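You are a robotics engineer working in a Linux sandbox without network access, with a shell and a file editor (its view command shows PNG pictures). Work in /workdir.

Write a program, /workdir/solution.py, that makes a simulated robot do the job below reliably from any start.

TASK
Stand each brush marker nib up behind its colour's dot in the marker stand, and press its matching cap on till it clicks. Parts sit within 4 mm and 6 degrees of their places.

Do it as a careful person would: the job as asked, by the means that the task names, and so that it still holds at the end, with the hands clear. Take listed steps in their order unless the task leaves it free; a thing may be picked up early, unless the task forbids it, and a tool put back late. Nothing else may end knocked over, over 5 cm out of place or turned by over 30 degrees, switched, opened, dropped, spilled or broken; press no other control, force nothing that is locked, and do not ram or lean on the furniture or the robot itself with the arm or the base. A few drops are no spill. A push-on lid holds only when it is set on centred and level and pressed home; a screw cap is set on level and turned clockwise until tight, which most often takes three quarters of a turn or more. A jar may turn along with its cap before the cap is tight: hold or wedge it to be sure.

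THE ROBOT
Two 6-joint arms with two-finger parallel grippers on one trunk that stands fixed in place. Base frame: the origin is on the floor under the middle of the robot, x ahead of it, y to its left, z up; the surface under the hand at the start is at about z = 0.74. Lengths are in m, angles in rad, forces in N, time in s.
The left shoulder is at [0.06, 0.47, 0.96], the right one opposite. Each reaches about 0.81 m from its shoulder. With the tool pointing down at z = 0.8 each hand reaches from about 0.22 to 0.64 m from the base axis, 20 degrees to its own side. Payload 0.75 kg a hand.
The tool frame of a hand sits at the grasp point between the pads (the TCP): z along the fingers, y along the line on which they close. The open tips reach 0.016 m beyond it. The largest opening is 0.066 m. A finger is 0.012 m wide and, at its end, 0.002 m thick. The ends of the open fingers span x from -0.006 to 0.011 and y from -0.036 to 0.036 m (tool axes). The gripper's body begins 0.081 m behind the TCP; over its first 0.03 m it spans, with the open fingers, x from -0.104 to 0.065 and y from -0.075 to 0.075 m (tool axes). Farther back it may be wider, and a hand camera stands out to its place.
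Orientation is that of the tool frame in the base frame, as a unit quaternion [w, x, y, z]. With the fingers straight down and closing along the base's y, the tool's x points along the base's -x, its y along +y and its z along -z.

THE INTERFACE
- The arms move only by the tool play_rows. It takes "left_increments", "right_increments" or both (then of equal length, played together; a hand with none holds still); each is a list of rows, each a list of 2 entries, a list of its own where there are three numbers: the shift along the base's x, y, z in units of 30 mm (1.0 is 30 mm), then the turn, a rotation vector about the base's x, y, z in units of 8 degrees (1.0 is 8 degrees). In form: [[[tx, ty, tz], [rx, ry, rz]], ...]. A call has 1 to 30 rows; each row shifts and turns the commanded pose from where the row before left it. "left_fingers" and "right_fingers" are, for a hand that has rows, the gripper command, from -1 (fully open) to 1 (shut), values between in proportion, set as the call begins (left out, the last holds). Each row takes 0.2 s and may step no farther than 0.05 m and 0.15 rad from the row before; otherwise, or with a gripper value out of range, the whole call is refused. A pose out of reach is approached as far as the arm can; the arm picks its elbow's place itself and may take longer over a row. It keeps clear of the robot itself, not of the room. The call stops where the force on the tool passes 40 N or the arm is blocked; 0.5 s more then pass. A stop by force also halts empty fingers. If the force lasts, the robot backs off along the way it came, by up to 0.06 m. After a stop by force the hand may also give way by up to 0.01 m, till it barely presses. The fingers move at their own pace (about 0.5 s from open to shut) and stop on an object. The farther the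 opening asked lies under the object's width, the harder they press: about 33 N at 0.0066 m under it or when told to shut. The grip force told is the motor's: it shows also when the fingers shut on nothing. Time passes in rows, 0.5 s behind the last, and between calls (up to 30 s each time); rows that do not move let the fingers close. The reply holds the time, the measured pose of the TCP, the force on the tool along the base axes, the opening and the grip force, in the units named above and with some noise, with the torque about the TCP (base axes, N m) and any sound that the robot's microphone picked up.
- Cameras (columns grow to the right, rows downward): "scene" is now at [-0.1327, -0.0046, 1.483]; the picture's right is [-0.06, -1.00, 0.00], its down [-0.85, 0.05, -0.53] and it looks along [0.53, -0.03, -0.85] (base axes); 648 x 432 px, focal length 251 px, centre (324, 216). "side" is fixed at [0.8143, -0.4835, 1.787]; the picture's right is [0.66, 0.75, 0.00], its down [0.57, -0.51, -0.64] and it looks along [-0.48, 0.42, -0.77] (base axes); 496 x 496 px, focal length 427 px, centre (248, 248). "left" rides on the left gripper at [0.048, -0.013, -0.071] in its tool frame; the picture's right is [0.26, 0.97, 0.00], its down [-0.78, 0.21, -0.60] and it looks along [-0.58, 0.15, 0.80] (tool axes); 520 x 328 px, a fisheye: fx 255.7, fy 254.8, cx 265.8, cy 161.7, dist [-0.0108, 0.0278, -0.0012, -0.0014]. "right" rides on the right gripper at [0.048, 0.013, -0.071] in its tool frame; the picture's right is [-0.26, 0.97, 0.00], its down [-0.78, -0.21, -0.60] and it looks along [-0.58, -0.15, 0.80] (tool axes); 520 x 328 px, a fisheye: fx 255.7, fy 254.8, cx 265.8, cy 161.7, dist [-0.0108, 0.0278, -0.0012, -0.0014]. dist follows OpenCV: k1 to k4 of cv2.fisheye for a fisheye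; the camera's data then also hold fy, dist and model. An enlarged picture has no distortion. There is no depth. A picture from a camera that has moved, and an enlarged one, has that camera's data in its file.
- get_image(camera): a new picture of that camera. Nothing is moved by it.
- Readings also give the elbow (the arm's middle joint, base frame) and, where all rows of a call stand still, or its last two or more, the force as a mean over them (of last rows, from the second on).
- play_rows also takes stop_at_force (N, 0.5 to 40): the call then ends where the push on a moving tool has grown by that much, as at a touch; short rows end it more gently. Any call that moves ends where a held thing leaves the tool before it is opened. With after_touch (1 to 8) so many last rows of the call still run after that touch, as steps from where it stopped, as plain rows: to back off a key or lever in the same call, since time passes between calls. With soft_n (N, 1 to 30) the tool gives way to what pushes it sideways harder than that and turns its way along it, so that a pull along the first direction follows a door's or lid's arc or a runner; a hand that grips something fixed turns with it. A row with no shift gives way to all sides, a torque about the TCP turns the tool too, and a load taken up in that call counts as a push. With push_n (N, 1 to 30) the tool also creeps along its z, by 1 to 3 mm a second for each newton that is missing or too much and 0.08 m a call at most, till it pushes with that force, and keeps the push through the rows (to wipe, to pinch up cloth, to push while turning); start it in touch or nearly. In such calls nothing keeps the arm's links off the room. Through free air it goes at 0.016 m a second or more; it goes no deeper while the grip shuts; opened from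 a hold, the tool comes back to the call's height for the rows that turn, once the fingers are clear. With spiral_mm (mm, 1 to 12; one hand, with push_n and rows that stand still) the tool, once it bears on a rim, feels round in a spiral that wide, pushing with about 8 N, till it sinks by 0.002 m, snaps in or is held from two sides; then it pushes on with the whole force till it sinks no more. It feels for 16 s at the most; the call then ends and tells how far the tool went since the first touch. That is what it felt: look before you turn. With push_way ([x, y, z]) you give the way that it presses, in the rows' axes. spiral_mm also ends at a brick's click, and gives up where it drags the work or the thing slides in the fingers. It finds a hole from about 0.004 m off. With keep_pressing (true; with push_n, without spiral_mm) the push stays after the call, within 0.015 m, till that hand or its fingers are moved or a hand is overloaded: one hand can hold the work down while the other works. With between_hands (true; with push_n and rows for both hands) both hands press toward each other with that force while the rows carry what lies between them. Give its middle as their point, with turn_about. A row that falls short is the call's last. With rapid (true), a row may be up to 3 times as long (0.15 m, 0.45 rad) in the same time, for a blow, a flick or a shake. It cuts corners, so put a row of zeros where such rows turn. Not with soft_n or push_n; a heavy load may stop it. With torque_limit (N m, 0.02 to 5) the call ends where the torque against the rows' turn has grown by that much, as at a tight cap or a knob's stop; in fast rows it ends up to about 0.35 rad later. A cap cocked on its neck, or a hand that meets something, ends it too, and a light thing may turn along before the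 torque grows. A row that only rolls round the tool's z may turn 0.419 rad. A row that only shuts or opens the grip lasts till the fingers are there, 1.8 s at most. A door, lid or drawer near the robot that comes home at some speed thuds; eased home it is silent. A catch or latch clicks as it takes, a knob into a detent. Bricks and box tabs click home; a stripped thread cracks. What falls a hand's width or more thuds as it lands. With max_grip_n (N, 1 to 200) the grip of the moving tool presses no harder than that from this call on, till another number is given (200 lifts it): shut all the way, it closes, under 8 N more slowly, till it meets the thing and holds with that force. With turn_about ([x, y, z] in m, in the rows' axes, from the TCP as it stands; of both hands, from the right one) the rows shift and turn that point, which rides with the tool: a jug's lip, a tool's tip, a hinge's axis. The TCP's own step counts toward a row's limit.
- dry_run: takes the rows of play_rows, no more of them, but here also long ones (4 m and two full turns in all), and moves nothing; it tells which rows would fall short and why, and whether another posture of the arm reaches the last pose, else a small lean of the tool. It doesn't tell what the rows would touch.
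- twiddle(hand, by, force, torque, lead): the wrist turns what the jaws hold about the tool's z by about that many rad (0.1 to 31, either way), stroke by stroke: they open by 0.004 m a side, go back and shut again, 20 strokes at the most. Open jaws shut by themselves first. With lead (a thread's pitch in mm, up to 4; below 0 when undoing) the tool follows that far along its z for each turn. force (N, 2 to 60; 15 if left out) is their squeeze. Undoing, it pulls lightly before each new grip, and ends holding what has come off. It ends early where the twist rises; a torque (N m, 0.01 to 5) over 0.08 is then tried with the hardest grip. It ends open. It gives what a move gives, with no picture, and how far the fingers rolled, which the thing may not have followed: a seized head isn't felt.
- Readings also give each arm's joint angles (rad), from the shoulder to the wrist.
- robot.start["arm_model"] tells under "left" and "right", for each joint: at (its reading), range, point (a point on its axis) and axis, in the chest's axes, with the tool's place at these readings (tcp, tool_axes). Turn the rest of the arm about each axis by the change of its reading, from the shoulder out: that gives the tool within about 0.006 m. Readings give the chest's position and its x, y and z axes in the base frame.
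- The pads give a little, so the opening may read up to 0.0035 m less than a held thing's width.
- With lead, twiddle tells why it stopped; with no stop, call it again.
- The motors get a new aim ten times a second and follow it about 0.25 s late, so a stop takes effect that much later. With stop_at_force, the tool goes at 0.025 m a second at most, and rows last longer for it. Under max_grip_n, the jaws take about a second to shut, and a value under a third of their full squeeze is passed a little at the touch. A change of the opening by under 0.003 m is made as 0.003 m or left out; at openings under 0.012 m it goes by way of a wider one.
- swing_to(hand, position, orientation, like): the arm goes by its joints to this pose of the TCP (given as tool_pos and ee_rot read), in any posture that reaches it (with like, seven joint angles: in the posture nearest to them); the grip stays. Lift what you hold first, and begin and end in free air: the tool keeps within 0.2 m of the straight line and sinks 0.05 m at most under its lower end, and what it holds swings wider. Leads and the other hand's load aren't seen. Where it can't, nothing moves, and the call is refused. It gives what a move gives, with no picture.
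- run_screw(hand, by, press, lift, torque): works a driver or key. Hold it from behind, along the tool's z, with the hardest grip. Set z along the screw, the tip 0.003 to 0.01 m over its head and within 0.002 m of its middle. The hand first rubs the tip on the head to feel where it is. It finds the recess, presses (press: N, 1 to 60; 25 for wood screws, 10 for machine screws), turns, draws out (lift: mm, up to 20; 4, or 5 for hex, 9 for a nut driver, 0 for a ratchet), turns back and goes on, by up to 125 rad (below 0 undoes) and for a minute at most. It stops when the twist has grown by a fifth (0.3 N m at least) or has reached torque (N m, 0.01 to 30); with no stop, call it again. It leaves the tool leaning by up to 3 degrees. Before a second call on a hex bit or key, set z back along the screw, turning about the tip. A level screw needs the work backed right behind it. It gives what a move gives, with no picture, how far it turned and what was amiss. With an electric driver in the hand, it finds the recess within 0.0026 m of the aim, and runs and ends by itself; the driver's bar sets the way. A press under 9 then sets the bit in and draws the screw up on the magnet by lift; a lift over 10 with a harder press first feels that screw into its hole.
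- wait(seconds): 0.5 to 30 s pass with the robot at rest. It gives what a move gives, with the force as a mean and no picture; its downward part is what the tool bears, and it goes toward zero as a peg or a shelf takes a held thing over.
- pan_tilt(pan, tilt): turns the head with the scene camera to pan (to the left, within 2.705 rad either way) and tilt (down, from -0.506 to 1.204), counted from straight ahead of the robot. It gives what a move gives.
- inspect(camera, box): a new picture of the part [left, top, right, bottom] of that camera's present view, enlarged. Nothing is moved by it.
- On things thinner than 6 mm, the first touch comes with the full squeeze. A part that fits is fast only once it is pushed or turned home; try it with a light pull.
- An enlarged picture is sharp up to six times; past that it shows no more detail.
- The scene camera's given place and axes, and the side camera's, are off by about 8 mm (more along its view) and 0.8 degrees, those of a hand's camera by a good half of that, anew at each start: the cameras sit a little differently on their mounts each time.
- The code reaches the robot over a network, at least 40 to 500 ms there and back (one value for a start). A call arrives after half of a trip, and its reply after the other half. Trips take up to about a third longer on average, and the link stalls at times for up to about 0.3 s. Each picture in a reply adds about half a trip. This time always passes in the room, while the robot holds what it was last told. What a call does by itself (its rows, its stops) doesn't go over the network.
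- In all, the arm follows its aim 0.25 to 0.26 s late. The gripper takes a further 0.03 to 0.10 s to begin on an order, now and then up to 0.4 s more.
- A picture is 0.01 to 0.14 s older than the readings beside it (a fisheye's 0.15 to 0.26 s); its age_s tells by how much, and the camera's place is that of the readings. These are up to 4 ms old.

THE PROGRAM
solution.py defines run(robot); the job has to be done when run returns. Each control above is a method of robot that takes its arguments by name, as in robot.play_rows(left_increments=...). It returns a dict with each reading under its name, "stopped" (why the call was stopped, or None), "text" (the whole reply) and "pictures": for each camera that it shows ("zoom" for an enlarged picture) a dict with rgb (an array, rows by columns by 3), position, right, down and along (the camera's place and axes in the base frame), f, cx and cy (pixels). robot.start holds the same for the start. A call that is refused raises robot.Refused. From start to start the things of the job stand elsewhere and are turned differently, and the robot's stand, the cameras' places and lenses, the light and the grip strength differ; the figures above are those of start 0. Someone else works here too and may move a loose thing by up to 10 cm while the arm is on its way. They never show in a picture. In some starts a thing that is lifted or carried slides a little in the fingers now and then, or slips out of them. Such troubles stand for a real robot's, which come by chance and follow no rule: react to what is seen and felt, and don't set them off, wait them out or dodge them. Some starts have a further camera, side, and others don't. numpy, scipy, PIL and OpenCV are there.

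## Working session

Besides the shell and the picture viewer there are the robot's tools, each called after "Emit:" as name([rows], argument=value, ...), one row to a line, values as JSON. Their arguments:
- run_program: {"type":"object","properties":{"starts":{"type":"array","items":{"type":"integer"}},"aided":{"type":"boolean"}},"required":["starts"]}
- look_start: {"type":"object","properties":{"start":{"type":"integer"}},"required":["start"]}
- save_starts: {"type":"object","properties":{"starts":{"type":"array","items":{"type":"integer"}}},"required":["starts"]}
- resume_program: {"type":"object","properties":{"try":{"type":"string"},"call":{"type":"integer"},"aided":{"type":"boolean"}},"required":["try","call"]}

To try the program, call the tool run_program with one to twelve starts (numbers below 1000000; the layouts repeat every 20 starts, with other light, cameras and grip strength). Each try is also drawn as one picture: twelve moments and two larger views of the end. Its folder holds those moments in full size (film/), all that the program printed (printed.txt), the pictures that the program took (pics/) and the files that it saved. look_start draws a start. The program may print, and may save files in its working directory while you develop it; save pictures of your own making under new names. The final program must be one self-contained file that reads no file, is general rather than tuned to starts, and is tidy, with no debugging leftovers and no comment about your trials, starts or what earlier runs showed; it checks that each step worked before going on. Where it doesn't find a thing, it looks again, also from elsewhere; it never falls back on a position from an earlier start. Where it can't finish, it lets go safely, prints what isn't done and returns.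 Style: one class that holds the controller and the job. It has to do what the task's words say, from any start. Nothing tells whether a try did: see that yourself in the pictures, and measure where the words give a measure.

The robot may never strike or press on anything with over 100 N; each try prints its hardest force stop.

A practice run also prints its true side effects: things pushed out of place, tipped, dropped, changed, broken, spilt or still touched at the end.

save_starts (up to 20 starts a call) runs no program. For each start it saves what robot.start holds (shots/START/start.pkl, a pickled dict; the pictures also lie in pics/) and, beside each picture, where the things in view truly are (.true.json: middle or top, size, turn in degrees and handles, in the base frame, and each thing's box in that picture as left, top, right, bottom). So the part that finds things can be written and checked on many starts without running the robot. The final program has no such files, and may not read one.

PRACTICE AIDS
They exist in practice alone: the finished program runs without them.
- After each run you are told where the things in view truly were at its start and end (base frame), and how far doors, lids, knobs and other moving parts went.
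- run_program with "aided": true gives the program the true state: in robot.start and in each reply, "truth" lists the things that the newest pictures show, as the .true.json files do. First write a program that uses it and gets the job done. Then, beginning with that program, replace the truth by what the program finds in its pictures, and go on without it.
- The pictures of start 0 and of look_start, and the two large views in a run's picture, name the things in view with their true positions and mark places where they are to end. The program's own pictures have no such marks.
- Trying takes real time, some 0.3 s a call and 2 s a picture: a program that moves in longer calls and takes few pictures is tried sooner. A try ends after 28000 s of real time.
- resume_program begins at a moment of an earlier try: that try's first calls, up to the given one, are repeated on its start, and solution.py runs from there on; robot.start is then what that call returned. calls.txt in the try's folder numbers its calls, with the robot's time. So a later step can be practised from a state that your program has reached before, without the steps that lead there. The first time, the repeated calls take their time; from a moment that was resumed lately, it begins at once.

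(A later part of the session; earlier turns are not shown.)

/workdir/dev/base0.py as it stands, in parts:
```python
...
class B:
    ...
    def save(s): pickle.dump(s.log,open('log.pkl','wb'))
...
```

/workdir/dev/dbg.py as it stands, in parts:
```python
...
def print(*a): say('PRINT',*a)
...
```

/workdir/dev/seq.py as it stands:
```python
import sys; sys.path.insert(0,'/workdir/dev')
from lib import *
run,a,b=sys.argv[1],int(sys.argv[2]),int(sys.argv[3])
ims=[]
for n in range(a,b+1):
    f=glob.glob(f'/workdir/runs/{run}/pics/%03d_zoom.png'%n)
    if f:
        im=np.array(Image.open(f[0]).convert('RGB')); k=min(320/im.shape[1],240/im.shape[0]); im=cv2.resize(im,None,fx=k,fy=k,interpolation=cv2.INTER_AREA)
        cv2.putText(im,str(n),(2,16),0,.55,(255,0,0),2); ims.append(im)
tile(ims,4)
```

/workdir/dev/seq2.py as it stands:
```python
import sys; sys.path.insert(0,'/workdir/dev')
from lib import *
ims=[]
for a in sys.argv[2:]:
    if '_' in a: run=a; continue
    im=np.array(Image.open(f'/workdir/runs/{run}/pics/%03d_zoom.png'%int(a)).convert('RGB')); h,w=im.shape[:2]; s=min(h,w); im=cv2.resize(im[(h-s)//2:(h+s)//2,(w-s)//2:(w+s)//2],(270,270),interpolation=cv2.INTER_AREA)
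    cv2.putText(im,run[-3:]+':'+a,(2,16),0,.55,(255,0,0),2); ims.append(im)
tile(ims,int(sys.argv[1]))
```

```bash
cd /workdir && sed -n 1050,1624p solution.py
```

```text
        """The view with all else of the thing's colour blanked, and what stands in front of the thing."""
        parts = [placed(self.stand, DOTS[thing.colour] + lathe(16, (0, 0.01)))]
        for other in self.things:
            if other.name == thing.name or other.frame is None:
                continue
            if other.colour == thing.colour:
                shown = other.shape.parts[:1] if thing.state in ('perched', 'home') else other.shape.parts
                parts += [placed(other.frame, part) for part in shown]
            elif other.state == 'home' and thing.frame is not None and (
                    (middle_of(other) - middle_of(thing))[:2] @ (origin(view.frame) - middle_of(thing))[:2] > 0):
                parts.append(placed(other.frame, other.shape.parts[0]))
        return blanked(view, parts)

    def measure(self, thing, priors, views):
        """The best fit of the thing to the views, starting from each of the guesses."""
        views = [self.without_doubles(view, thing) for view in views if view]
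        if not views:
            raise RuntimeError('it is out of sight')
        return max((fit_thing(thing.shape, thing.colour, prior, views, self.random, thing.state == 'held')
                    for prior in priors), key=merit)

    def follow_stand(self):
        """Follow the stand, with all that is in it, if it has been moved; gives how far it went."""
        for name, margin in product(self.cameras, (0.02, 0.15)):
            view = self.look(name, placed(self.stand, CORNERS), margin)
            stand = view and track_stand(view, self.stand)
            if stand is not None:
                break
        else:
            raise RuntimeError('the stand is not to be seen')
        distance = stand_shift(self.stand, stand)
        if name in SIDE and distance < 0.015:     # within what a hand's camera errs by from afar
            return 0
        for thing in self.things:
            if thing.state in ('perched', 'home'):
                thing.frame = stand @ inv(self.stand) @ thing.frame
        self.stand = stand
        if distance > 0.02:
            self.order = self.choose_order()
        return distance

    def views_at_stand(self, points):
        """Views of these points, each lined up with the stand where enough of that shows."""
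        around = np.concatenate([points, [points[0] * [1, 1, 0] + self.stand[2, 3] * Z]])
        views = [view for view in (self.look(name, around, 0.05) for name in self.cameras) if view]
        for view in views:
            fit = fit_stand(view, guess(self.stand, view.frame, 0.0015, 0.003))
            if fit:
                view.frame, view.slack = self.stand @ inv(fit.frame) @ view.frame, 0.0005
        return views

    def guesses_along(self, shape, eye, point):
        """The ways in which a thing seen in line with this point can rest on or beside the mat."""
        return [prior for prior in resting_guesses(shape, partial(self.resting_place, eye, point))
                if self.beyond_mat(origin(prior.pivot)) < 0.15 and self.card_room(origin(prior.pivot)) > -0.02]

    def spot(self, thing, views):
        """The resting pose that best fits any patch of the thing's colour, or None; off the mat it must fit well."""
        fits = []
        for view in filter(None, views):
            view = self.without_doubles(view, thing)
            options = [self.guesses_along(thing.shape, origin(view.frame), place)
                       for place in patches(view, thing.colour, self.floor)]
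            fits += [fit_thing(thing.shape, thing.colour, prior, [view], self.random)
                     for priors in islice(filter(None, options), 4) for prior in priors]
        fits = [fit for fit in fits if merit(fit) > (0.9 if self.beyond_mat(origin(fit.frame)) < 0 else 1.4)]
        return max(fits, key=merit).frame if fits else None

    def take_stock(self):
        """Bring the places of all loose things up to date."""
        length, width = self.mat_size + 0.1
        views = [self.look('scene', placed(self.mat, grid([-length, length], [-0.08 * side, width * side], [0])))
                 for side in SIDE.values()]
        for thing in self.things:
            if thing.state == 'loose' and not thing.clicked and not still_there(thing, views):
                thing.frame = self.spot(thing, views)

    def hunt(self, thing):
        """Search with the hands' cameras behind the stand and all over the mat, first where the thing was lost."""
        beside = placed(self.stand, grid([-0.12, 0.12], [0.07, -0.07], [-STAND[2]]))
        around = placed(self.mat, grid([-0.9, 0.6], [-0.9, -0.3, 0.3, 0.9], [0]) * np.r_[self.mat_size, 0])
        for target in sorted([*beside, *around], key=lambda place: norm(place - thing.lost_at)):
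            hand = nearer_hand(target)
            q = self.vantages(hand, target, (0.22, 0.35), (0.7, 1.5))
            q = q[self.clearance(hand, q) > 0.04]
            if len(q):
                self.travel(hand, q[np.argmin(self.tool(hand, q)[:, 2, 2])])
                thing.frame = self.spot(thing, [self.look(hand, target, 0.2)])
                self.park(hand)
            if thing.frame is not None:
                return
        raise RuntimeError('it is nowhere to be seen')

    def close_views(self, thing):
        """Views of a thing from the nearer hand, each from a new side; of a cap, they show an end."""
        hand = nearer_hand(middle_of(thing))
        used = [unit(origin(self.eye('scene')) - middle_of(thing))]
        for _ in range(4):
            middle = middle_of(thing)
            q = self.vantages(hand, middle, (0.14, 0.28), (0.55, 1.3), 4000)
            q = q[self.clearance(hand, q) > 0.03]
            if not len(q):
                return
            sights = placed(self.tool(hand, q), origin(self.arms[hand].mount)) - middle
            distance, sights = norm(sights, axis=1), unit(sights)
            facing = sights @ axis_of(thing.frame) * (thing.shape is CAP)
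            ends = middle + np.outer(np.sign(facing), axis_of(thing.frame)) * CAP.length / 2
            lines_of_sight = ends + np.multiply.outer(np.arange(1, 12) * 0.008, sights)
            hidden = self.room(lines_of_sight, [thing.name]).min(0) < 0.007
            best = np.argmin(0.06 * norm(q - self.joints(hand), axis=1) + distance - 2 * abs(facing).clip(0, 0.75)
                             + 2 * hidden + 0.5 * (sights @ np.transpose(used)).max(1).clip(0.5))
            self.travel(hand, q[best])
            used.append(sights[best])
            view = self.look(hand, [middle, middle + 0.06 * used[0]], 0.015 + 0.6 * thing.shape.length)
            if view:
                yield view

    def right_way_round(self, thing, view):
        """How strongly a view bears out that the thing's upper end is the one taken for it; 1 is enough."""
        fit = self.measure(thing, [across_sight(view, thing)], [view])
        if thing.shape is MARKER:
            nib = partial(nib_seen, self.without_doubles(view, thing), thing.colour)
            return 10 * (nib(fit.frame) - nib(end_for_end(MARKER, fit.frame)))
        if thing.shape is CAPPED:
            reverse = across_sight(view, changed(thing, frame=end_for_end(CAPPED, fit.frame)))
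            return 6 * (fit.shares[0] - self.measure(thing, [reverse], [view]).shares[0])
        sight = origin(view.frame) - middle_of(thing)
        facing = unit(sight) @ axis_of(thing.frame)
        if fit.shares[0] < 0.4 or abs(facing) < 0.45 or norm(sight) > 0.4:
            return 0
        return 50 * facing * (0.055 - unevenness(view, fit.frame, CAP.length * (facing > 0)))

    def examine(self, thing):
        """Find out just how a loose thing rests, and which end is which."""
        shape, eye, middle = thing.shape, origin(self.eye('scene')), middle_of(thing)
        views = [self.look('scene', middle, 0.09)]
        fit = flat = self.measure(thing, resting_guesses(shape, partial(self.resting_place, eye, middle)), views)
        if merit(flat) > 1:
            thing.frame = flat.frame
        behind = np.linspace(*core(thing), 8) + np.outer(np.arange(8) * 0.01, unit(eye - middle))[:, None]
        plain = (merit(flat) > 1.2 and self.room(behind, [thing.name]).min() > 0.012
                 and np.ptp(self.level(core(thing))) == 0)
        evidence = self.right_way_round(thing, views[0]) * plain
        heights = [self.level(middle)] if plain else self.floor + np.linspace(0, STAND[2], 3)
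        priors = [prior for height in heights for prior in resting_guesses(
            shape, lambda rise: at_height(eye, middle, height + rise), askew=True)]
        for view in self.close_views(thing) if abs(evidence) < 1 else ():
            views.append(view)
            fit = self.measure(thing, priors, views)
            off_level = min(apart(shape, flat.frame, frame) for frame in (fit.frame, end_for_end(shape, fit.frame)))
            thing.frame = flat.frame if off_level < 0.005 and merit(flat) > 1 else fit.frame
            evidence = sum(self.right_way_round(thing, view) for view in views)
            if abs(evidence) >= 1 and (fit.shares > 0.4).sum() > 1:
                break
        if (fit.shares > 0.3).sum() < min(len(views), 2):
            thing.frame = None
            raise RuntimeError('it is no longer where it was')
        if evidence < 0:
            thing.frame = end_for_end(shape, thing.frame)

    def fit_at_seat(self, thing, prior):
        """The thing's pose about its seat, or None unless two views show it there."""
        seated = changed(thing, shape=sunk(thing.shape), frame=prior.frame, state='home')
        self.watch(thing, *SIDE)
        views = self.views_at_stand(core(seated))
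        fit = self.measure(seated, [prior], views)
        if (fit.shares > 0.25).sum() == 1:
            fit = self.measure(seated, [prior], [*views, *islice(self.close_views(seated), 2)])
            self.watch(thing, *SIDE)
        return fit.frame if (fit.shares > 0.25).sum() > 1 else None

    def check_marker(self, marker):
        """See whether a marker stands in its hole, is wedged in it or is gone; gives its state."""
        seat = self.seat(marker)
        halfway, mouth = seat @ slide(Z, [0.015, HOLE_DEPTH])
        standing = guess(seat, halfway, (0.0007, 0.0007, 0.001), (0.012, 0.012, 0), 0.4)
        wedged = guess(halfway, mouth, (0.001, 0.001, 0.007), (0.2, 0.2, 0), 0.4)
        marker.shape = CAPPED if self.caps[marker.colour].clicked else MARKER
        frame, state = self.fit_at_seat(marker, standing), 'home'
        if not upright_at(frame, seat):
            frame = self.fit_at_seat(marker, wedged)
            state = 'loose' if frame is None else 'home' if upright_at(frame, seat) else 'perched'
        marker.frame, marker.state = frame, state
        return state

    def check_cap(self, cap):
        """See whether a cap sits on its marker, and if not, whether that still stands; gives the cap's state."""
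        seat = self.seat(cap)
        sitting = guess(seat, seat @ slide(Z, 0.015), (0.002, 0.002, 0.003), (0.03, 0.03, 0))
        cap.frame = self.fit_at_seat(cap, sitting)
        if upright_at(cap.frame, seat):
            cap.state = 'home' if cap.clicked else 'perched'
        else:
            cap.frame, cap.state = None, 'loose'
            self.check_marker(self.markers[cap.colour])
        return cap.state

    def check_hold(self, hand, shape=None):
        """Measure how the load sits in the fingers; gives how far that is from what was believed."""
        load, tool = self.arms[hand].load, self.tool(hand)
        load.frame = tool @ load.hold
        views = self.views_at_stand(core(load))
        pivot = pointing(placed(tool, 0.01 * Z), axis_of(load.frame), tool[:3, 1])
        seen = changed(load, shape=shape or load.shape)
        firm = self.measure(seen, [guess(load.frame, pivot, (0.0015, 0.003, 0.002), (0.03, 0.02, 0), 0.4)], views)
        slid = self.measure(seen, [guess(load.frame, pivot, (0.0015, 0.003, 0.008), (0.2, 0.02, 0), 0.4)], views)
        needed = 1.08 if (slid.shares > 0.2).sum() > 1 else 1.4
        fit = slid if merit(slid) > needed * merit(firm) else firm
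        if fit.shares.sum() < 0.4:
            raise RuntimeError('it is not to be seen in the fingers')
        change = apart(load.shape, load.frame, fit.frame)
        load.frame, load.hold = fit.frame, inv(tool) @ fit.frame
        return change

    # ------------------------------------------------------------ planning

    def seat(self, thing):
        """Where the thing belongs."""
        hole = self.stand @ pose(HOLES[thing.colour] - HOLE_DEPTH * Z)
        if thing.shape is not CAP:
            return hole
        x, y, _ = placed(self.markers[thing.colour].frame, MARKER.body * Z)
        return pose([x, y, hole[2, 3] + MARKER.body])

    def with_marker(self, thing):
        """The names of what the fingers may come close to as they seat this thing."""
        return thing.name, self.markers[thing.colour].name

    def strain(self, hand, tools, ignore, gap=GAP):
        """How awkward it is to work at these tool poses, coming and going from behind or from above."""
        q = self.posture(hand, np.array([tools, tools @ slide(Z, -0.035), slide(Z, 0.035) @ tools]))
        slack = np.minimum(joint_room(q).min(0), 0.9 - abs(q - q[0]).max((0, -1)))
        room = np.full(slack.shape, -1.0)
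        for part in np.array_split(np.flatnonzero(slack > 0), 1 + (slack > 0).sum() // 300):
            room[part] = self.clearance(hand, q[:, part], gap, ignore=ignore, alone=True).min(0)
        cost = 3 * np.exp(-room.clip(-0.01) / 0.005) + 2 * np.exp(-slack.clip(0) / 0.08)
        return np.where(room > -0.006, cost, np.inf)

    def ways_to_grip(self, hand, thing, frames, ignore, level):
        """For each pose of the thing and each grip, the least cost and the tool's pose for it."""
        upright = abs(frames[:, 2, 2, None, None]) > 0.7
        sides = np.radians(np.arange(-176, 180, 8))
        tools, bite = gripping(frames[:, None, None], thing.shape.grips[:, None], sides, level)
        usable = (upright | (abs(sides) < 0.45)) & (bite > 0.001) & (tools[..., 2, 2] < 0.1)
        cost = np.full(bite.shape, np.inf)
        cost[usable] = self.strain(hand, tools[usable], ignore) + 8 * np.exp(-bite[usable] / 0.0012)
        return cost.min(-1), np.take_along_axis(tools, cost.argmin(-1)[..., None, None, None], 2)[:, :, 0]

    def ways_to_seat(self, hand, thing):
        """For each grip, the cost of bringing the thing home with it."""
        grips, release = thing.shape.grips, slide(Z, thing.shape.drop) @ self.seat(thing)
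        cost = self.ways_to_grip(hand, thing, release[None], self.with_marker(thing), self.floor)[0]
        return cost + np.where(grips[:, 0] < 0, np.inf, 30 * (grips[0, 2] - grips[:, 2]))

    def choose_order(self):
        """The card's order: four markers, their caps, then the rest. Where room is short, the far ones go first."""
        reach = [min(norm(origin(self.seat(marker)) - shoulder(hand)) for hand in SIDE) for marker in self.markers]
< truncated lines 258-277 >
...] = self.floor
        frames = lying(thing.shape, places + thing.shape.rest * Z, self.random.uniform(-np.pi, np.pi, count))
        if thing.shape is CAP:
            frames[::2] = pose(places[::2])
        spine = placed(frames, np.outer(np.linspace(0, thing.shape.length, 8), Z))
        free = (abs(placed(inv(self.mat), spine)[..., :2]) < self.mat_size - 0.02).all((1, 2))
        sight = unit(origin(self.eye('scene')) - spine)
        for distance, need in ((0, 0.028), (0.03, 0.012), (0.06, 0.012), (0.1, 0.01), (0.14, 0.01)):
            free &= self.room(spine + distance * sight, [thing.name]).min(1) > need
        return frames[free][:110]

    def plan(self, thing):
        """The hand and the grip for a thing, and where to put it down if one grip can't bring it home."""
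        own, level = [thing.name], self.level(middle_of(thing))
        take = {hand: self.ways_to_grip(hand, thing, thing.frame[None], own, level) for hand in SIDE}
        give = {hand: self.ways_to_seat(hand, thing) for hand in SIDE}
        costs, spots = np.array([take[hand][0] + give[hand] for hand in SIDE]), [None]
        if costs.min() > min(take[hand][0].min() for hand in SIDE) + 3:
            frames = self.free_spots(thing)
            there = {hand: self.ways_to_grip(hand, thing, frames, own, self.floor)[0] for hand in SIDE}
            onward = np.min([there[hand] + give[hand] for hand in SIDE], (0, 2))
            staged = np.array([take[hand][0] + there[hand] + onward[:, None] + 1.5 for hand in SIDE])
            costs, spots = np.concatenate([costs, staged], 1), [None, *frames]
        if not np.isfinite(costs.min()):
            raise RuntimeError('neither hand can get at it')
        which, spot, grip = np.unravel_index(costs.argmin(), costs.shape)
        hand = list(SIDE)[which]
        return Record(hand=hand, tool=take[hand][1][0, grip], spot=spots[spot])

    def best_turn(self, hand, frames):
        """Of these poses for the load, turned any way about its axis, the one that suits the arm best."""
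        load = self.arms[hand].load
        frames = (frames[:, None] @ spin(Z, np.radians(np.arange(0, 360, 4)))).reshape(-1, 4, 4)
        too_low = np.maximum(self.floor + 0.001 - placed(frames @ inv(load.hold), TIPS)[..., 2].min(-1), 0)
        frames = slide(Z, too_low) @ frames
        cost = self.strain(hand, frames @ inv(load.hold), self.with_marker(load)) + 300 * too_low
        if not np.isfinite(cost).any():
            raise RuntimeError('it sits badly in the fingers')
        return frames[cost.argmin()]

    # ------------------------------------------------------------ handling things

    def park(self, hand):
        if abs(self.joints(hand) - self.rest_posture(hand)).max() > 0.08:
            self.travel(hand, self.rest_posture(hand), 0.03)
        if self.arms[hand].gap < WIDEST - 0.01:
            self.set_gap(hand, WIDEST)

    def watch(self, thing, *hands):
        """Park these hands with their cameras on the thing's seat."""
        self.focus = origin(self.seat(thing))
        for hand in hands:
            self.park(hand)

    def grips_something(self, hand):
        return 0.008 < self.arms[hand].gap < 0.018

    def pick(self, hand, thing, tool):
        arm = self.arms[hand]
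        self.watch(thing, OTHER[hand])
        self.travel(hand, self.posture(hand, tool @ slide(Z, -0.035)), gap=GAP)
        self.glide(hand, tool @ slide(Z, -0.025))
        view = self.look(hand, core(thing), 0.02)
        fit = view and self.measure(thing, [across_sight(view, thing)], [view])
        if not fit or fit.shares[0] < 0.2 or apart(thing.shape, thing.frame, fit.frame) > 0.009:
            thing.frame, thing.state = None, 'loose'
            raise RuntimeError('it is no longer where it was')
        shift = pose((origin(fit.frame @ inv(thing.frame) @ tool) - origin(tool)) * [1, 1, 0])
        tool, thing.frame = shift @ tool, shift @ thing.frame
        self.settle(hand, tool @ slide(Z, -0.016), TIPS.mean(0), 0.0015)
        self.settle(hand, tool, TIPS.mean(0), (0.002, 0.002, 0.0012), free=False)
        self.set_gap(hand, 0, 6)
        if not self.grips_something(hand):
            raise RuntimeError('the fingers missed it')
        thing.state, thing.hold, arm.load = 'held', inv(self.tool(hand)) @ thing.frame, thing
        thing.clicked = False
        self.lift(hand)

    def back_off(self, hand, direction):
        """Glide this way by as much of a few centimetres as the arm can."""
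        for distance in (0.036, 0.024, 0.012):
            goal = slide(direction, distance) @ self.tool(hand)
            if self.straight_way(hand, goal) is not None:
                return self.glide(hand, goal)

    def lift(self, hand):
        axis = axis_of(self.tool(hand) @ self.arms[hand].load.hold)
        self.back_off(hand, axis if axis[2] > 0.8 else Z)
        if not self.grips_something(hand):
            raise RuntimeError('it slipped out')

    def finger_room(self, tool, gap):
        balls = gripper_balls(gap)
        return (self.room(placed(tool, balls[:, :3])) - balls[:, 3])[balls[:, 3] < 0.01].min()

    def let_go(self, hand, centred=None):
        """Open the fingers evenly round the load, so that no pad drags it, and take the arm out of the way."""
        arm, tool = self.arms[hand], self.tool(hand)
        if centred is not None:
            tool = slide(Z, tool[2, 3] - centred[2, 3]) @ centred
        if arm.load:
            arm.load.frame = tool @ arm.load.hold if self.grips_something(hand) else None
            arm.load.state, arm.load.lost_at = 'loose', origin(tool)
            arm.load = None
        if arm.gap < GAP - 0.003:
            self.set_gap(hand, max(np.arange(GAP, 0.04, 0.002), key=partial(self.finger_room, tool)), 5)
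            if abs(placed(inv(tool), origin(self.tool(hand)))[1]) > 0.0015:
                self.settle(hand, tool, TIPS.mean(0), 0.002)
        if self.clearance(hand, self.joints(hand)) < 0.025:
            self.back_off(hand, -axis_of(tool))
        self.park(hand)

    def put_down(self, hand, spots):
        load = self.arms[hand].load
        tool = self.best_turn(hand, spots) @ inv(load.hold)
        self.travel(hand, self.posture(hand, slide(Z, 0.03) @ tool))
        self.settle(hand, slide(Z, 0.008) @ tool, TIPS.mean(0), 0.003)
        self.settle(hand, tool, TIPS.mean(0), (0.004, 0.004, 0.0012), free=False)
        self.let_go(hand)

    def line_up(self, hand, height):
        """Bring the load upright to this height over its seat; gives the tool's pose at the seat."""
        load, tool, near = self.arms[hand].load, None, False
        raised = slide(Z, load.shape.drop)
        for _ in range(8):
            if self.follow_stand() > 0.008 or tool is None:
                tool = inv(raised) @ self.best_turn(hand, raised @ self.seat(load)[None]) @ inv(load.hold)
                self.travel(hand, self.posture(hand, slide(Z, height + 0.022) @ tool))
                self.glide(hand, slide(Z, height + 0.012) @ tool)
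                near = False
                continue
            change = self.check_hold(hand)
            tool = pointing(origin(self.seat(load)), Z, load.frame[:3, 0]) @ inv(load.hold)
            if near and change < 0.003:
                return tool
            near = change < 0.012 and np.isfinite(self.strain(hand, (raised @ tool)[None], self.with_marker(load))[0])
            if near:
                self.settle(hand, slide(Z, height) @ tool, origin(load.hold), (0.0012, 0.0012, 0.002))
            else:
                tool = None
        raise RuntimeError('it could not be lined up')

    def lower(self, hand, tool, heights):
        """Ease the load down through these heights over its seat; gives the height that it got to."""
        foot = origin(self.arms[hand].load.hold)
        for height in heights:
            self.glide(hand, slide(Z, height) @ tool, 0.012, free=False)
        return (placed(self.tool(hand), foot) - placed(tool, foot))[2]

    def thread(self, hand, entry):
        """With light tries, get the load in past this height over its seat; gives the tool's pose at the seat."""
        load = self.arms[hand].load
        for _ in range(3):
            tool = self.line_up(hand, entry + 0.003)
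            for _ in range(3):
                if self.lower(hand, tool, (entry - 0.004, entry - 0.011)) < entry - 0.004:
                    return tool
                self.glide(hand, slide(Z, entry + 0.008) @ tool)
                self.settle(hand, slide(Z, entry + 0.003) @ tool, origin(load.hold), (0.001, 0.001, 0.002))
            self.lift(hand)
        raise RuntimeError('it does not go in')

    def check_engaged(self, hand):
        """Make sure, before letting go, that the load is still in line with its seat."""
        load = self.arms[hand].load
        self.follow_stand()
        self.check_hold(hand, sunk(load.shape))
        if norm((origin(load.frame) - origin(self.seat(load)))[:2]) > 0.007 or tilt(load.frame) > 0.25:
            raise RuntimeError('it has missed its seat')

    def press(self, hand, point, height, most):
        """Push a point of the tool straight down, harder and harder, till a click comes or it sinks too far."""
        rest = inverse(hand, self.arms[hand].aim)
        yielding = jacobian(hand, self.joints(hand), pose(point))[2] / JOINT_STIFFNESS
        for force in range(3, most + 1, 3):
            if self.current.clicked or placed(self.tool(hand), point)[2] < height - 0.006:
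                break
            self.follow(hand, [rest - force * yielding], 0.004, 0.05)
        self.follow(hand, [lifted(hand, self.joints(hand))], 0.008, 0.05)

    def stand_marker(self, hand):
        marker, tool = self.arms[hand].load, self.thread(hand, HOLE_DEPTH)
        self.lower(hand, tool, [MARKER.drop - 0.002])
        self.check_engaged(hand)
        self.let_go(hand, tool)
        if self.check_marker(marker) != 'home':
            raise RuntimeError('it does not stand in its hole')

    def put_cap_on(self, hand):
        cap, tool = self.arms[hand].load, self.thread(hand, MARKER.length - MARKER.body)
        self.lower(hand, tool, (0.008, 0.001))
        self.press(hand, origin(cap.hold), self.seat(cap)[2, 3], 27)
        if not cap.clicked:
            self.check_engaged(hand)
        self.let_go(hand, tool)
        if self.check_cap(cap) == 'loose':
            raise RuntimeError('it does not sit on its marker')

    def push_cap_home(self, cap):
        """Press on a cap that sits on its marker with the tips of the shut fingers."""
        lean, roll, side = np.radians(grid(range(25, 90, 10), [0, 180], range(0, 360, 10))).T
        tips = np.outer(0.002 - 0.004 * np.cos(roll), X) + 0.015 * Z
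        top = placed(cap.frame, CAP.length * Z)
        tools = pose(top) @ spin(Z, side) @ spin(Y, -np.pi / 2 - lean) @ spin(Z, roll) @ pose(-tips)
        costs = np.array([self.strain(hand, tools, self.with_marker(cap), 0) for hand in SIDE]) + np.cos(lean)
        if not np.isfinite(costs.min()):
            raise RuntimeError('neither hand can get at it')
        which, best = np.unravel_index(costs.argmin(), costs.shape)
        hand, tool, tip = list(SIDE)[which], tools[best], tips[best]
        self.set_gap(hand, 0)
        self.travel(hand, self.posture(hand, slide(Z, 0.03) @ tool))
        self.settle(hand, slide(Z, 0.005) @ tool, tip, (0.0008, 0.0008, 0.0015))
        self.glide(hand, tool, 0.012, free=False)
        self.press(hand, tip, top[2], 36)
        self.glide(hand, slide(Z, 0.03) @ tool)
        self.park(hand)
        if self.check_cap(cap) != 'home':
            raise RuntimeError('it did not click')

    # ------------------------------------------------------------ the job

    def advance(self, thing):
        """Bring a thing one step nearer to being home."""
        self.current = thing
        thing.tries += 1
        self.follow_stand()
        if thing.tries > 1:
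            state = self.check_cap(thing) if thing.shape is CAP else self.check_marker(thing)
            if state == 'perched' and thing.shape is CAP:
                self.push_cap_home(thing)
            if not self.is_due(thing):
                return
        self.take_stock()
        if thing.frame is None:
            self.hunt(thing)
        if thing.state == 'loose':
            self.examine(thing)
        plan = self.plan(thing)
        self.pick(plan.hand, thing, plan.tool)
        if plan.spot is not None:
            self.put_down(plan.hand, plan.spot[None])
        elif thing.shape is CAP:
            self.put_cap_on(plan.hand)
        else:
            self.stand_marker(plan.hand)

    def lay_aside(self, hand):
        self.lift(hand)
        self.put_down(hand, self.free_spots(self.arms[hand].load))

    def recover(self):
        """After a setback, put down what is still held and take both arms out of the way."""
        for hand, arm in self.arms.items():
            if arm.load and not arm.load.clicked:
                self.set_gap(hand, 0)
                if self.grips_something(hand):
                    self.attempt(arm.load.name, self.lay_aside, hand)
            self.let_go(hand)

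    def attempt(self, name, step, *arguments, times=1):
        """Whether the step went through; each setback is printed."""
        for _ in range(times):
            try:
                step(*arguments)
                return True
            except (RuntimeError, ValueError, IndexError, cv2.error, self.robot.Refused) as setback:
                print(f'{name}: {setback}')
        return False

    def is_due(self, thing):
        return thing.state != 'home' and (thing.shape is not CAP or self.markers[thing.colour].state == 'home')

    def next_thing(self):
        """The next in order; a thing that has taken six tries waits till the others have had theirs."""
        waiting = [thing for thing in self.order if self.is_due(thing) and thing.tries < 18]
        return min(waiting, key=lambda thing: thing.tries // 6, default=None)

    def review(self):
        """Look whether all that was brought home is still there."""
        self.follow_stand()
        for cap in self.caps:
            if cap.state == 'home':
                self.check_cap(cap)

    def work(self):
        if self.attempt('getting ready', self.get_ready, times=5):
            for _ in range(2):
                for thing in iter(self.next_thing, None):
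                    if not self.attempt(thing.name, self.advance, thing):
                        self.attempt('clearing the arms', self.recover, times=3)
                self.attempt('the last look', self.review, times=2)
                if not self.next_thing():
                    break
        undone = [thing.name for thing in self.things if thing.state != 'home']
        print('Not done: ' + ', '.join(undone) if undone else 'All markers stand behind their dots, caps clicked on.')


def run(robot):
    Job(robot).work()
```

```bash
cd /workdir && ls runs/028_start328/pics/*.png | sed 's/.*\///' | sort -n | awk -F_ '{printf "%s ", $1}'; echo; python3 - <<'E'
L=[l.split() for l in open('/workdir/runs/028_start328/calls.txt')]
# long runs of play_rows with no inspect
run=0
for l in L:
    if l[3]=='play_rows': run+=1
    else:
        if run>=10: print(l[0],l[1],run)
        run=0
E
```

```text
000 000 000 000 004 005 006 007 008 011 013 016 018 021 023 026 030 033 035 038 040 044 045 048 050 053 055 058 061 064 066 069 071 075 078 082 083 084 085 086 087 089 090 091 096 105 109 110 111 112 114 115 116 117 122 123 124 125 131 132 133 134 135 136 137 140 146 150 151 152 153 155 156 157 158 162 163 164 165 171 172 173 174 175 176 177 181 187 191 192 193 194 198 199 200 201 206 207 208 209 214 215 216 217 218 219 220 224 230 234 235 236 237 240 241 242 243 247 248 249 250 256 257 258 259 260 261 262 264 267 276 279 280 281 282 283 284 286 287 288 289 290 291 309 310 311 312 313 314 315 317 322 330 333 334 335 336 338 339 340 341 359 360 361 362 363 364 365 367 370 377 381 382 383 384 387 388 389 390 407 408 409 410 411 412 413 415 418 425 429 430 431 432 438 439 440 441 456 457 458 459 460 461 462 465 472 475 476 477 478 480 482 483 484 488 489 490 491 496 497 498 499 500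 501 502 505 510 514 515 516 517 522 523 524 525 529 530 531 532 539 540 541 542 543 544 545 549 554 557 558 559 560 562 563 564 565 569 570 571 572 579 580 581 582 583 584 585 588 604 605 606 607 608 609 610 611 612 613 616 621 624 625 626 627 629 630 631 632 635 636 637 638 643 644 645 646 651 652 653 654 655 656 657 659 661 666 674 677 678 679 680 682 683 684 685 703 706 707 708 709 711 712 713 714 730 733 734 735 736 738 739 740 741 768 769 770 771 772 773 774 775 776 777 779 783 790 793 794 795 796 799 800 801 802 820 821 822 823 824 825 826 828 831 836 839 840 841 842 851 852 853 854 871 872 873 874 875 876 877 879 883 889 892 893 894 895 901 902 903 904 927 928 929 930 931 932 933 935 938 943 947 948 949 950 953 954 955 956 970 971 972 973 976 977 978 979 980 981 983 984 985 987 988 989 991 992 993 995 996 997 999 1000 1001 1002 1003 1004 
273 376.0 15
320 440.1 15
366 500.5 15
413 562.5 13
556 737.3 14
652 864.0 16
679 895.7 15
716 949.8 25
766 1012.7 16
816 1073.5 15
871 1155.5 21
913 1213.0 13
```

```bash
cd /workdir && md5sum solution.py && python3 dev/seq2.py 6 028_start328 657 659 661 666 674 677 678 679 680 682 683 684 685 703 707 708 709 712 713 714 734 735 736 739 740 741 768 769 770 777
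```

```text
29d64897d549705831ed7431472618a8  solution.py
```

View /tmp/a.png

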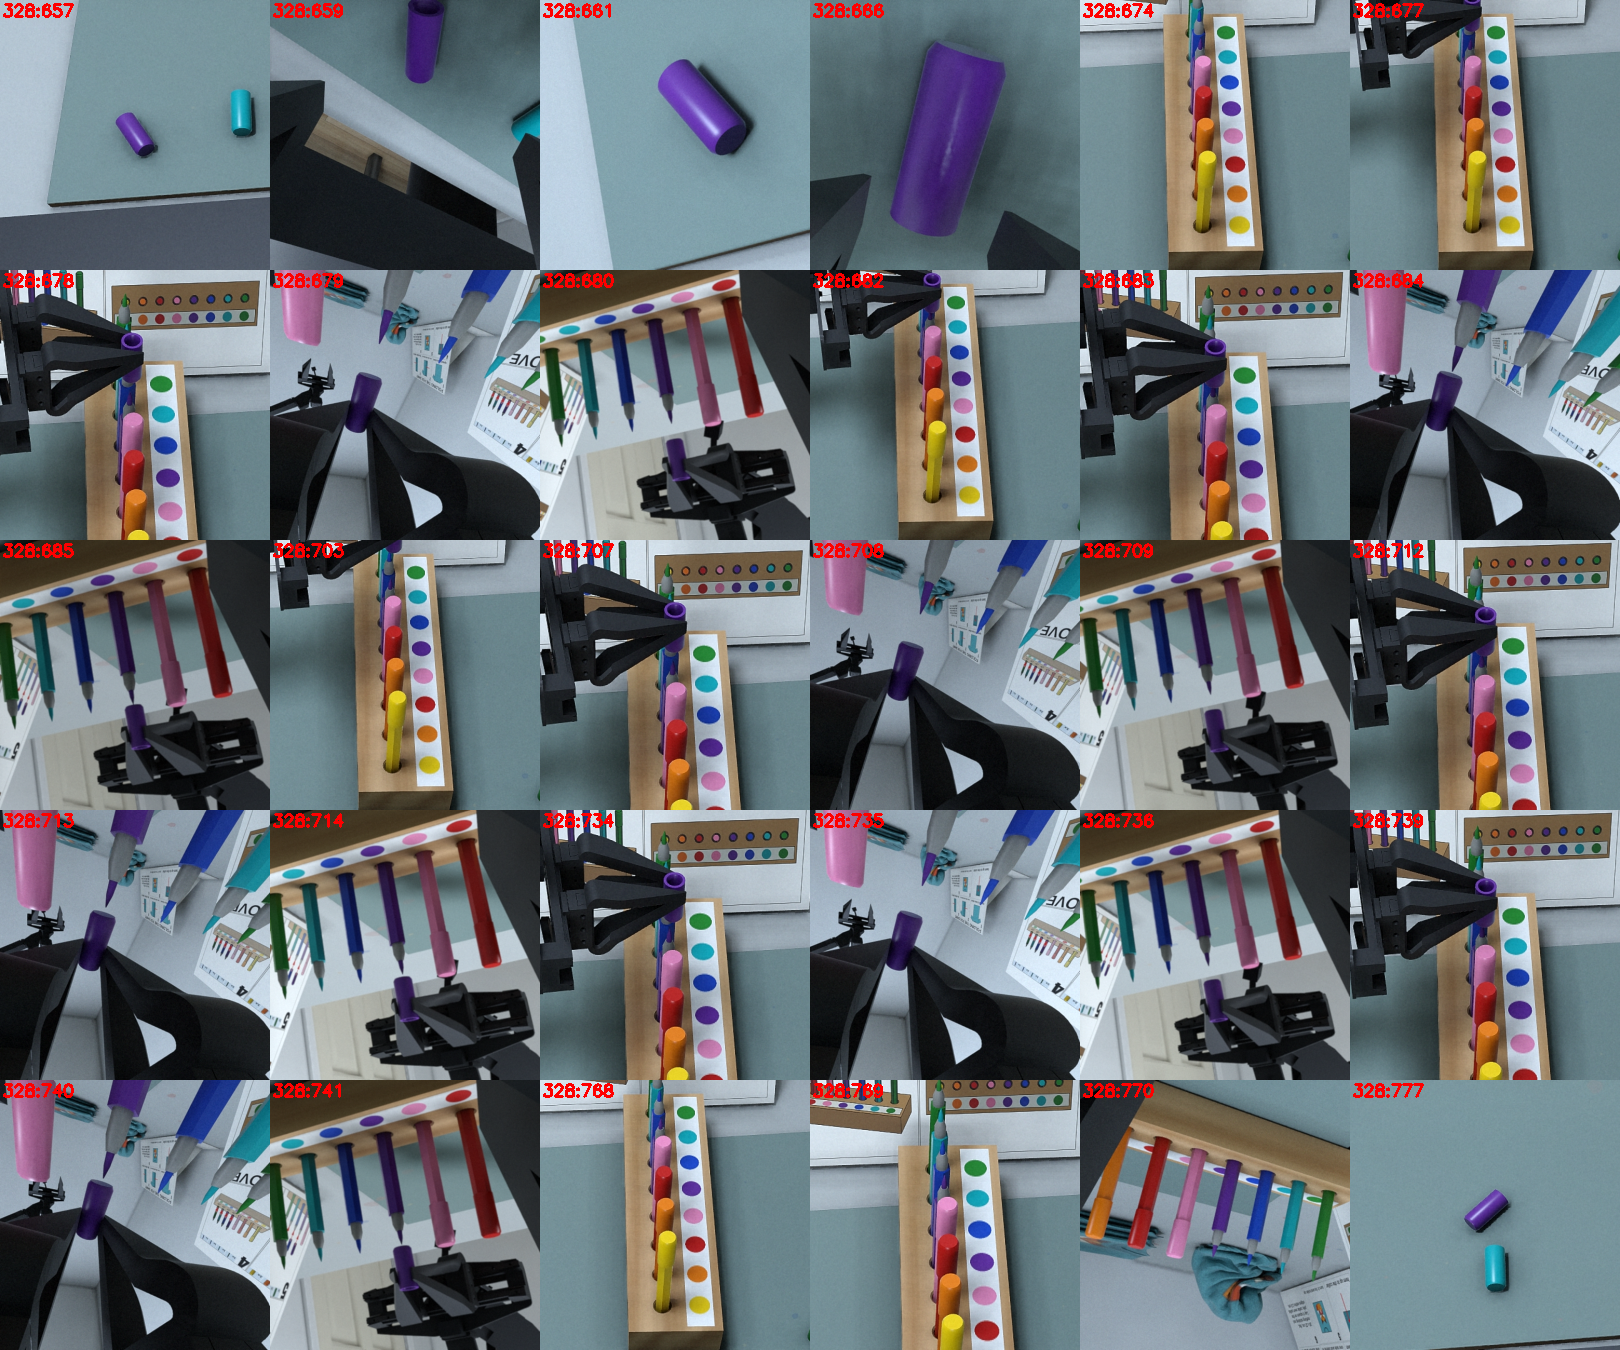

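```bash
cd /workdir && grep -n "def unevenness" -A32 solution.py; grep -n "def across_sight" -A12 solution.py; grep -n "    def look" -A40 solution.py; grep -n "    def vantages" -A25 solution.py; cat dev/lib.py; cat /tmp/t7.py
```

```text
662:def unevenness(view, frame, height):
663-    """How far an end of a cap is from being smoothly shaded: the closed end is flat, the open one is a pit."""
664-    disc = lathe(16, *[(height, radius) for radius in (0.0015, 0.0032, 0.0045, 0.0056)])
665-    shifts = grid(*[np.linspace(-0.0015, 0.0015, 7)] * 2, [0])
666-    light = np.log(sample(view.rgb, project(view, placed(frame, disc + shifts[:, None]))).max(-1) + 12)
667-    ramps = disc * [1, 1, 0] + Z
668-    return (light - light @ ramps @ np.linalg.pinv(ramps)).std(1).min()
669-
670-
671-def nib_seen(view, colour, frame):
672-    """How much of the marker's colour shows where its nib would be."""
673-    spots = grid(*[np.linspace(-0.003, 0.003, 5)] * 2, np.linspace(0.119, 0.131, 7))
674-    return sample(np.float32(view.labels == colour), project(view, placed(frame, spots))[None]).mean()
675-
676-
677-def end_for_end(shape, frame):
678-    return frame @ slide(Z, shape.body) @ spin(X, np.pi)
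679-
680-
681-def tilt(frame):
682-    return np.arccos(min(frame[2, 2], 1))
683-
684-
685-def upright_at(frame, seat):
686-    return frame is not None and norm(origin(frame) - origin(seat)) < 0.006 and tilt(frame) < 0.1
687-
688-
689-def middle_of(thing):
690-    return placed(thing.frame, thing.shape.body / 2 * Z)
691-
692-
693-def still_there(thing, views):
694-    if thing.frame is None:
656:def across_sight(view, thing):
657-    """The guess that a thing lies a little to one side of where this view expects it."""
658-    middle = middle_of(thing)
659-    return guess(thing.frame, pointing(middle, middle - origin(view.frame), X), (0.003, 0.003, 0), (0, 0, 0.06))
660-
661-
662-def unevenness(view, frame, height):
663-    """How far an end of a cap is from being smoothly shaded: the closed end is flat, the open one is a pit."""
664-    disc = lathe(16, *[(height, radius) for radius in (0.0015, 0.0032, 0.0045, 0.0056)])
665-    shifts = grid(*[np.linspace(-0.0015, 0.0015, 7)] * 2, [0])
666-    light = np.log(sample(view.rgb, project(view, placed(frame, disc + shifts[:, None]))).max(-1) + 12)
667-    ramps = disc * [1, 1, 0] + Z
668-    return (light - light @ ramps @ np.linalg.pinv(ramps)).std(1).min()
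955:    def look(self, name, points, margin=0.0):
956-        """An enlarged view of what lies within the margin of these points; None if that is out of sight."""
957-        camera = self.cameras[name]
958-        size = np.array(camera.picture['rgb'].shape[1::-1])
959-        pixels = self.pixels(name, np.reshape(points, (-1, 1, 3)) + margin * np.r_[np.eye(3), -np.eye(3)])
960-        low, high = pixels.min((0, 1)).clip(0, size), pixels.max((0, 1)).clip(0, size)
961-        if (high - low).min() < 4:
962-            return None
963-        grow = np.maximum(size / 6 - (high - low), 0) / 2
964-        box = np.r_[(low - grow).clip(0, size), (high + grow).clip(0, size)]
965-        picture = self.robot.inspect(camera=name, box=box.tolist())['pictures']['zoom']
966-        return make_view(picture, self.eye(name, picture), 0.0008 if name == 'scene' else 0.0015)
967-
968-    def vantages(self, hand, target, distances, elevations, count=1500):
969-        """Postures, drawn at random, from which the hand's camera sees the target past the fingers."""
970-        distance, elevation = self.random.uniform(*distances, count), self.random.uniform(*elevations, count)
971-        back = placed(spin(Z, self.random.uniform(-np.pi, np.pi, count)) @ spin(Y, -elevation), X)
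972-        eyes = pointing(target + back * distance[:, None], -back, self.random.normal(size=(count, 3)))
973-        sight = pointing(origin(self.arms[hand].mount), np.array([-0.3, 0.08 * SIDE[hand], 0.95]), X)
974-        q = self.posture(hand, eyes @ inv(sight))
975-        return q[joint_room(q) > 0.12]
976-
977-    def sight_stand(self, name, shift, turn):
978-        """The stand as a camera sees it, if that camera's pose is off by about so much."""
979-        view = self.look(name, placed(self.stand, CORNERS), 0.01 + shift)
980-        dots = view and spot_stand(view, self.stand[2, 3])
981-        fit = dots and fit_stand(view, guess(self.stand, view.frame, shift, turn), dots)
982-        return fit and Record(seen=inv(view.frame) @ fit.frame, covariance=fit.covariance)
983-
984-    # ------------------------------------------------------------ getting ready
985-
986-    def rest_posture(self, hand):
987-        """Out to the side, where the hand's camera sees the focus of the work between the open fingers."""
988-        place = np.array([0.33, 0.54 * SIDE[hand], 1.0])
989-        return inverse(hand, pointing(place, unit((self.focus - place) * [1, 1, 0]) - 1.5 * Z, -Z))
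990-
991-    def clear_view(self):
992-        """Take both arms, which start high above the table, out to the sides."""
993-        for hand in SIDE:
994-            self.follow(hand, [self.rest_posture(hand)], 0.035, 0.125)
995-
968:    def vantages(self, hand, target, distances, elevations, count=1500):
969-        """Postures, drawn at random, from which the hand's camera sees the target past the fingers."""
970-        distance, elevation = self.random.uniform(*distances, count), self.random.uniform(*elevations, count)
971-        back = placed(spin(Z, self.random.uniform(-np.pi, np.pi, count)) @ spin(Y, -elevation), X)
972-        eyes = pointing(target + back * distance[:, None], -back, self.random.normal(size=(count, 3)))
973-        sight = pointing(origin(self.arms[hand].mount), np.array([-0.3, 0.08 * SIDE[hand], 0.95]), X)
974-        q = self.posture(hand, eyes @ inv(sight))
975-        return q[joint_room(q) > 0.12]
976-
977-    def sight_stand(self, name, shift, turn):
978-        """The stand as a camera sees it, if that camera's pose is off by about so much."""
979-        view = self.look(name, placed(self.stand, CORNERS), 0.01 + shift)
980-        dots = view and spot_stand(view, self.stand[2, 3])
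981-        fit = dots and fit_stand(view, guess(self.stand, view.frame, shift, turn), dots)
982-        return fit and Record(seen=inv(view.frame) @ fit.frame, covariance=fit.covariance)
983-
984-    # ------------------------------------------------------------ getting ready
985-
986-    def rest_posture(self, hand):
987-        """Out to the side, where the hand's camera sees the focus of the work between the open fingers."""
988-        place = np.array([0.33, 0.54 * SIDE[hand], 1.0])
989-        return inverse(hand, pointing(place, unit((self.focus - place) * [1, 1, 0]) - 1.5 * Z, -Z))
990-
991-    def clear_view(self):
992-        """Take both arms, which start high above the table, out to the sides."""
993-        for hand in SIDE:
import glob as _g, pickle, json, sys, time, glob
exec(compile(''.join(open(f).read() for f in sorted(_g.glob('/workdir/dev/p/*.py'))),'/tmp/sol_all.py','exec'))
open('/tmp/sol_all.py','w').write(''.join(open(f).read() for f in sorted(_g.glob('/workdir/dev/p/*.py'))))
from PIL import Image
np.set_printoptions(precision=4,suppress=True,linewidth=200)
def load(f):
    d=json.load(open(f[:-4]+'.json')); d={k:(np.array(v) if isinstance(v,list) else v) for k,v in d.items()}
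    d['rgb']=np.array(Image.open(f).convert('RGB')); return d
def sv(a,f='/tmp/a.png'): Image.fromarray(np.clip(a,0,255).astype(np.uint8)).save(f)
def tile(ims,cols,f='/tmp/a.png',scale=1):
    ims=[cv2.resize(np.float32(i),None,fx=scale,fy=scale,interpolation=cv2.INTER_AREA) for i in ims]
    h=max(i.shape[0] for i in ims); w=max(i.shape[1] for i in ims); W=np.zeros((h*((len(ims)+cols-1)//cols),w*min(cols,len(ims)),3))
    for k,i in enumerate(ims): W[h*(k//cols):h*(k//cols)+i.shape[0],w*(k%cols):w*(k%cols)+i.shape[1]]=i if i.ndim==3 else i[...,None]
    sv(W,f)
def jq(h,d):
    q=np.delete(np.array(d[h+'_joint angles']),2)
    return q*np.array([-1,1,1,-1,1,-1]) if h=='left' else q
def truths(n):
    T={}
    for f in glob.glob(f'/workdir/shots/{n}/pics/*.true.json'):
        for k in [v for v in json.load(open(f)).values() if isinstance(v,list)][0]: T[k['name']]=k
    return T
def unpack(v,bal=1):
    if v is None: return None
    rgb=np.float32(v.rgb)*np.float32(bal); return Record(**{**vars(v),'rgb':rgb,'labels':classify(rgb)})
PAL=np.array([[255,255,0],[255,128,0],[255,0,0],[255,150,200],[150,0,255],[0,0,255],[0,220,220],[0,200,0],[110,80,50],[128,128,128],[0,0,0]])
def outline(v,shape,frame,im=None,col=(255,255,255)):
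    im=np.uint8(v.rgb.clip(0,255)).copy() if im is None else im
    for p in shape.parts: cv2.polylines(im,[np.int32(hull(v,placed(frame,p))[1]*16)],True,col,1,cv2.LINE_AA,4)
    return im
def unj(v):
    rgb=np.float32(cv2.imdecode(v.jpg,1)); return Record(rgb=rgb,labels=classify(rgb),slack=getattr(v,'slack',.001),frame=v.frame,focal=v.focal,centre=v.centre)
def getm(run,n):
    m=pickle.load(open(glob.glob(f'/workdir/runs/{run}*/m/%03d.pkl'%n)[0],'rb')); m.views=[unj(v) for v in m.views]; m.shape=MARKER if m.name.endswith('marker') else CAP; return m
def showm(run,ns,labels=False,size=300,cols=None,pad=.6):
    ims=[]
    for n in ns:
        m=getm(run,n)
        for v in m.views:
            px=project(v,placed(m.fit.frame,np.concatenate(m.shape.parts))).clip(0,np.array(v.labels.shape[::-1])); c=(px.min(0)+px.max(0))/2; r=max((px.max(0)-px.min(0)).max()*pad+12,30); k=size/2/r
            A=np.array([[k,0,size/2-k*c[0]],[0,k,size/2-k*c[1]]]); w=Record(**{**vars(v),'focal':v.focal*k,'centre':(v.centre-c)*k+size/2})
            for src in [v.rgb]+[np.float32(PAL[v.labels])]*labels:
                im=outline(w,m.shape,m.fit.frame,np.uint8(cv2.warpAffine(src,A,(size,size)).clip(0,255))); cv2.putText(im,str(n),(2,14),0,.5,(255,255,255)); ims.append(im)
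    tile(ims,cols or 1200//size)
def getjob(f):
    j=Job.__new__(Job); vars(j).update(pickle.load(open(f,'rb')))
    for t in j.things: t.shape=MARKER if t.name.endswith('marker') else CAP
    return j
def fake(n):
    st=pickle.load(open(f'/workdir/shots/{n}/start.pkl','rb')); j=Job(Record(start=st)); T=truths(n); s=T['marker stand']
    j.stand=pose(np.array(s['centre'])+[0,0,.022])@spin(Z,np.radians(s['yaw']))
    j.mat,j.mat_size=find_mat(make_view(st['pictures']['scene'],camera_frame(st['pictures']['scene']),0),j.stand)
    rng=np.random.default_rng(n); d=np.array(T['yellow brush marker']['centre'])-T['purple brush marker']['centre']; yaw=np.arctan2(d[1],d[0])
    for t in j.things:
        tr=T.get(t.name.replace(' marker',' brush marker').replace(' cap',' marker cap'))
        if not tr: tr=dict(centre=np.array(T['yellow marker cap']['centre'])+[0,.052,0],tilt=0) if 'cap' in t.name else None
        if not tr: print('missing',n,t.name); continue
        c=np.array(tr['centre'])
        if t.shape is MARKER: t.frame=lying(MARKER,c,yaw+np.pi*(c[1]>s['centre'][1])+rng.normal()*.03)@slide(Z,-.0135)
        else: t.frame=lying(CAP,c,rng.uniform(0,6.28)) if tr['tilt']>45 else pose([*c[:2],.748])
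    r=dict(st)
    for h in SIDE: r[h+'_joint angles']=np.insert(j.rest_posture(h)*np.where([1,0,0,1,0,1],-SIDE[h],1),2,0)
    j.reading=r
    return j
import sys; sys.path.insert(0,'/workdir/dev')
from lib import *
R=pickle.load(open('/tmp/ends.pkl','rb'))
S=sorted([r for r in R if .1<r.u<.5],key=lambda r:r.u); junk=[S[45].tag,S[53].tag]; print(junk)
R=[r for r in R if r.tag not in junk]
op=np.array([r.u>.4 or r.tag in(('219',441),('219',443),('219',445)) for r in R]); print(op.sum(),(~op).sum())
def score(r,radii,ch,sh,off):
    disc=lathe(16,*[(0,x) for x in radii]); shifts=grid(*[np.linspace(-sh,sh,7)]*2,[0])
    rgb=sample(r.patch,(disc+shifts[:,None])[...,:2]/.0005+24)
    light=np.log((rgb.max(-1) if ch=='max' else rgb.mean(-1))+off)
    B=np.c_[disc[:,:2],np.ones(len(disc))]
    return (light-light@B@np.linalg.pinv(B)).std(1).min()
for radii in ((.0015,.0032,.0045,.0056),(.002,.0035,.005,.006),(.002,.004,.0052,.0064)):
  for ch in ('max','mean'):
    for sh in (.001,.0015):
      for off in (8,25,60):
        s=np.array([score(r,radii,ch,sh,off) for r in R])
        print(radii[-1],ch,sh,off,'closed',np.percentile(s[~op],[50,95,99,100]).round(3),'open',np.percentile(s[op],[0,3,10,50]).round(3),'ratio %.2f'%(s[op].min()/s[~op].max()))
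```

```bash
cd /workdir && python3 dev/seq.py 028_start328 655 666; for n in 657 659 661; do cat runs/028_start328/pics/${n}_zoom.json; echo; done; python3 - <<'E'
from PIL import Image
ims=[Image.open(f'/workdir/runs/028_start328/pics/{n}_zoom.png').convert('RGB') for n in (657,659,661)]
print([i.size for i in ims])
W=sum(i.size[0] for i in ims);H=max(i.size[1] for i in ims)
o=Image.new('RGB',(W,H));x=0
for i in ims: o.paste(i,(x,0));x+=i.size[0]
o.thumbnail((1700,900));o.save('/tmp/b.png')
E
```

```text
{"position": [-0.1383, -0.0069, 1.4778], "right": [-0.1002, -0.995, 0.0], "down": [-0.88, 0.0886, -0.4666], "along": [0.4643, -0.0468, -0.8844], "f": 1647.8, "cx": 996.0, "cy": 219.0, "age_s": 0.053}
{"position": [0.3596, 0.3213, 0.8808], "right": [0.5101, -0.848, -0.144], "down": [-0.4086, -0.3861, 0.827], "along": [-0.7569, -0.363, -0.5435], "f": 536.9, "cx": 297.2, "cy": 337.7, "age_s": 0.221}
{"position": [0.207, 0.1214, 0.975], "right": [-0.2002, -0.691, -0.6947], "down": [-0.975, 0.2102, 0.0719], "along": [0.0964, 0.6917, -0.7157], "f": 1365.5, "cx": 291.9, "cy": 662.1, "age_s": 0.215}
[(648, 432), (520, 520), (520, 520)]
```

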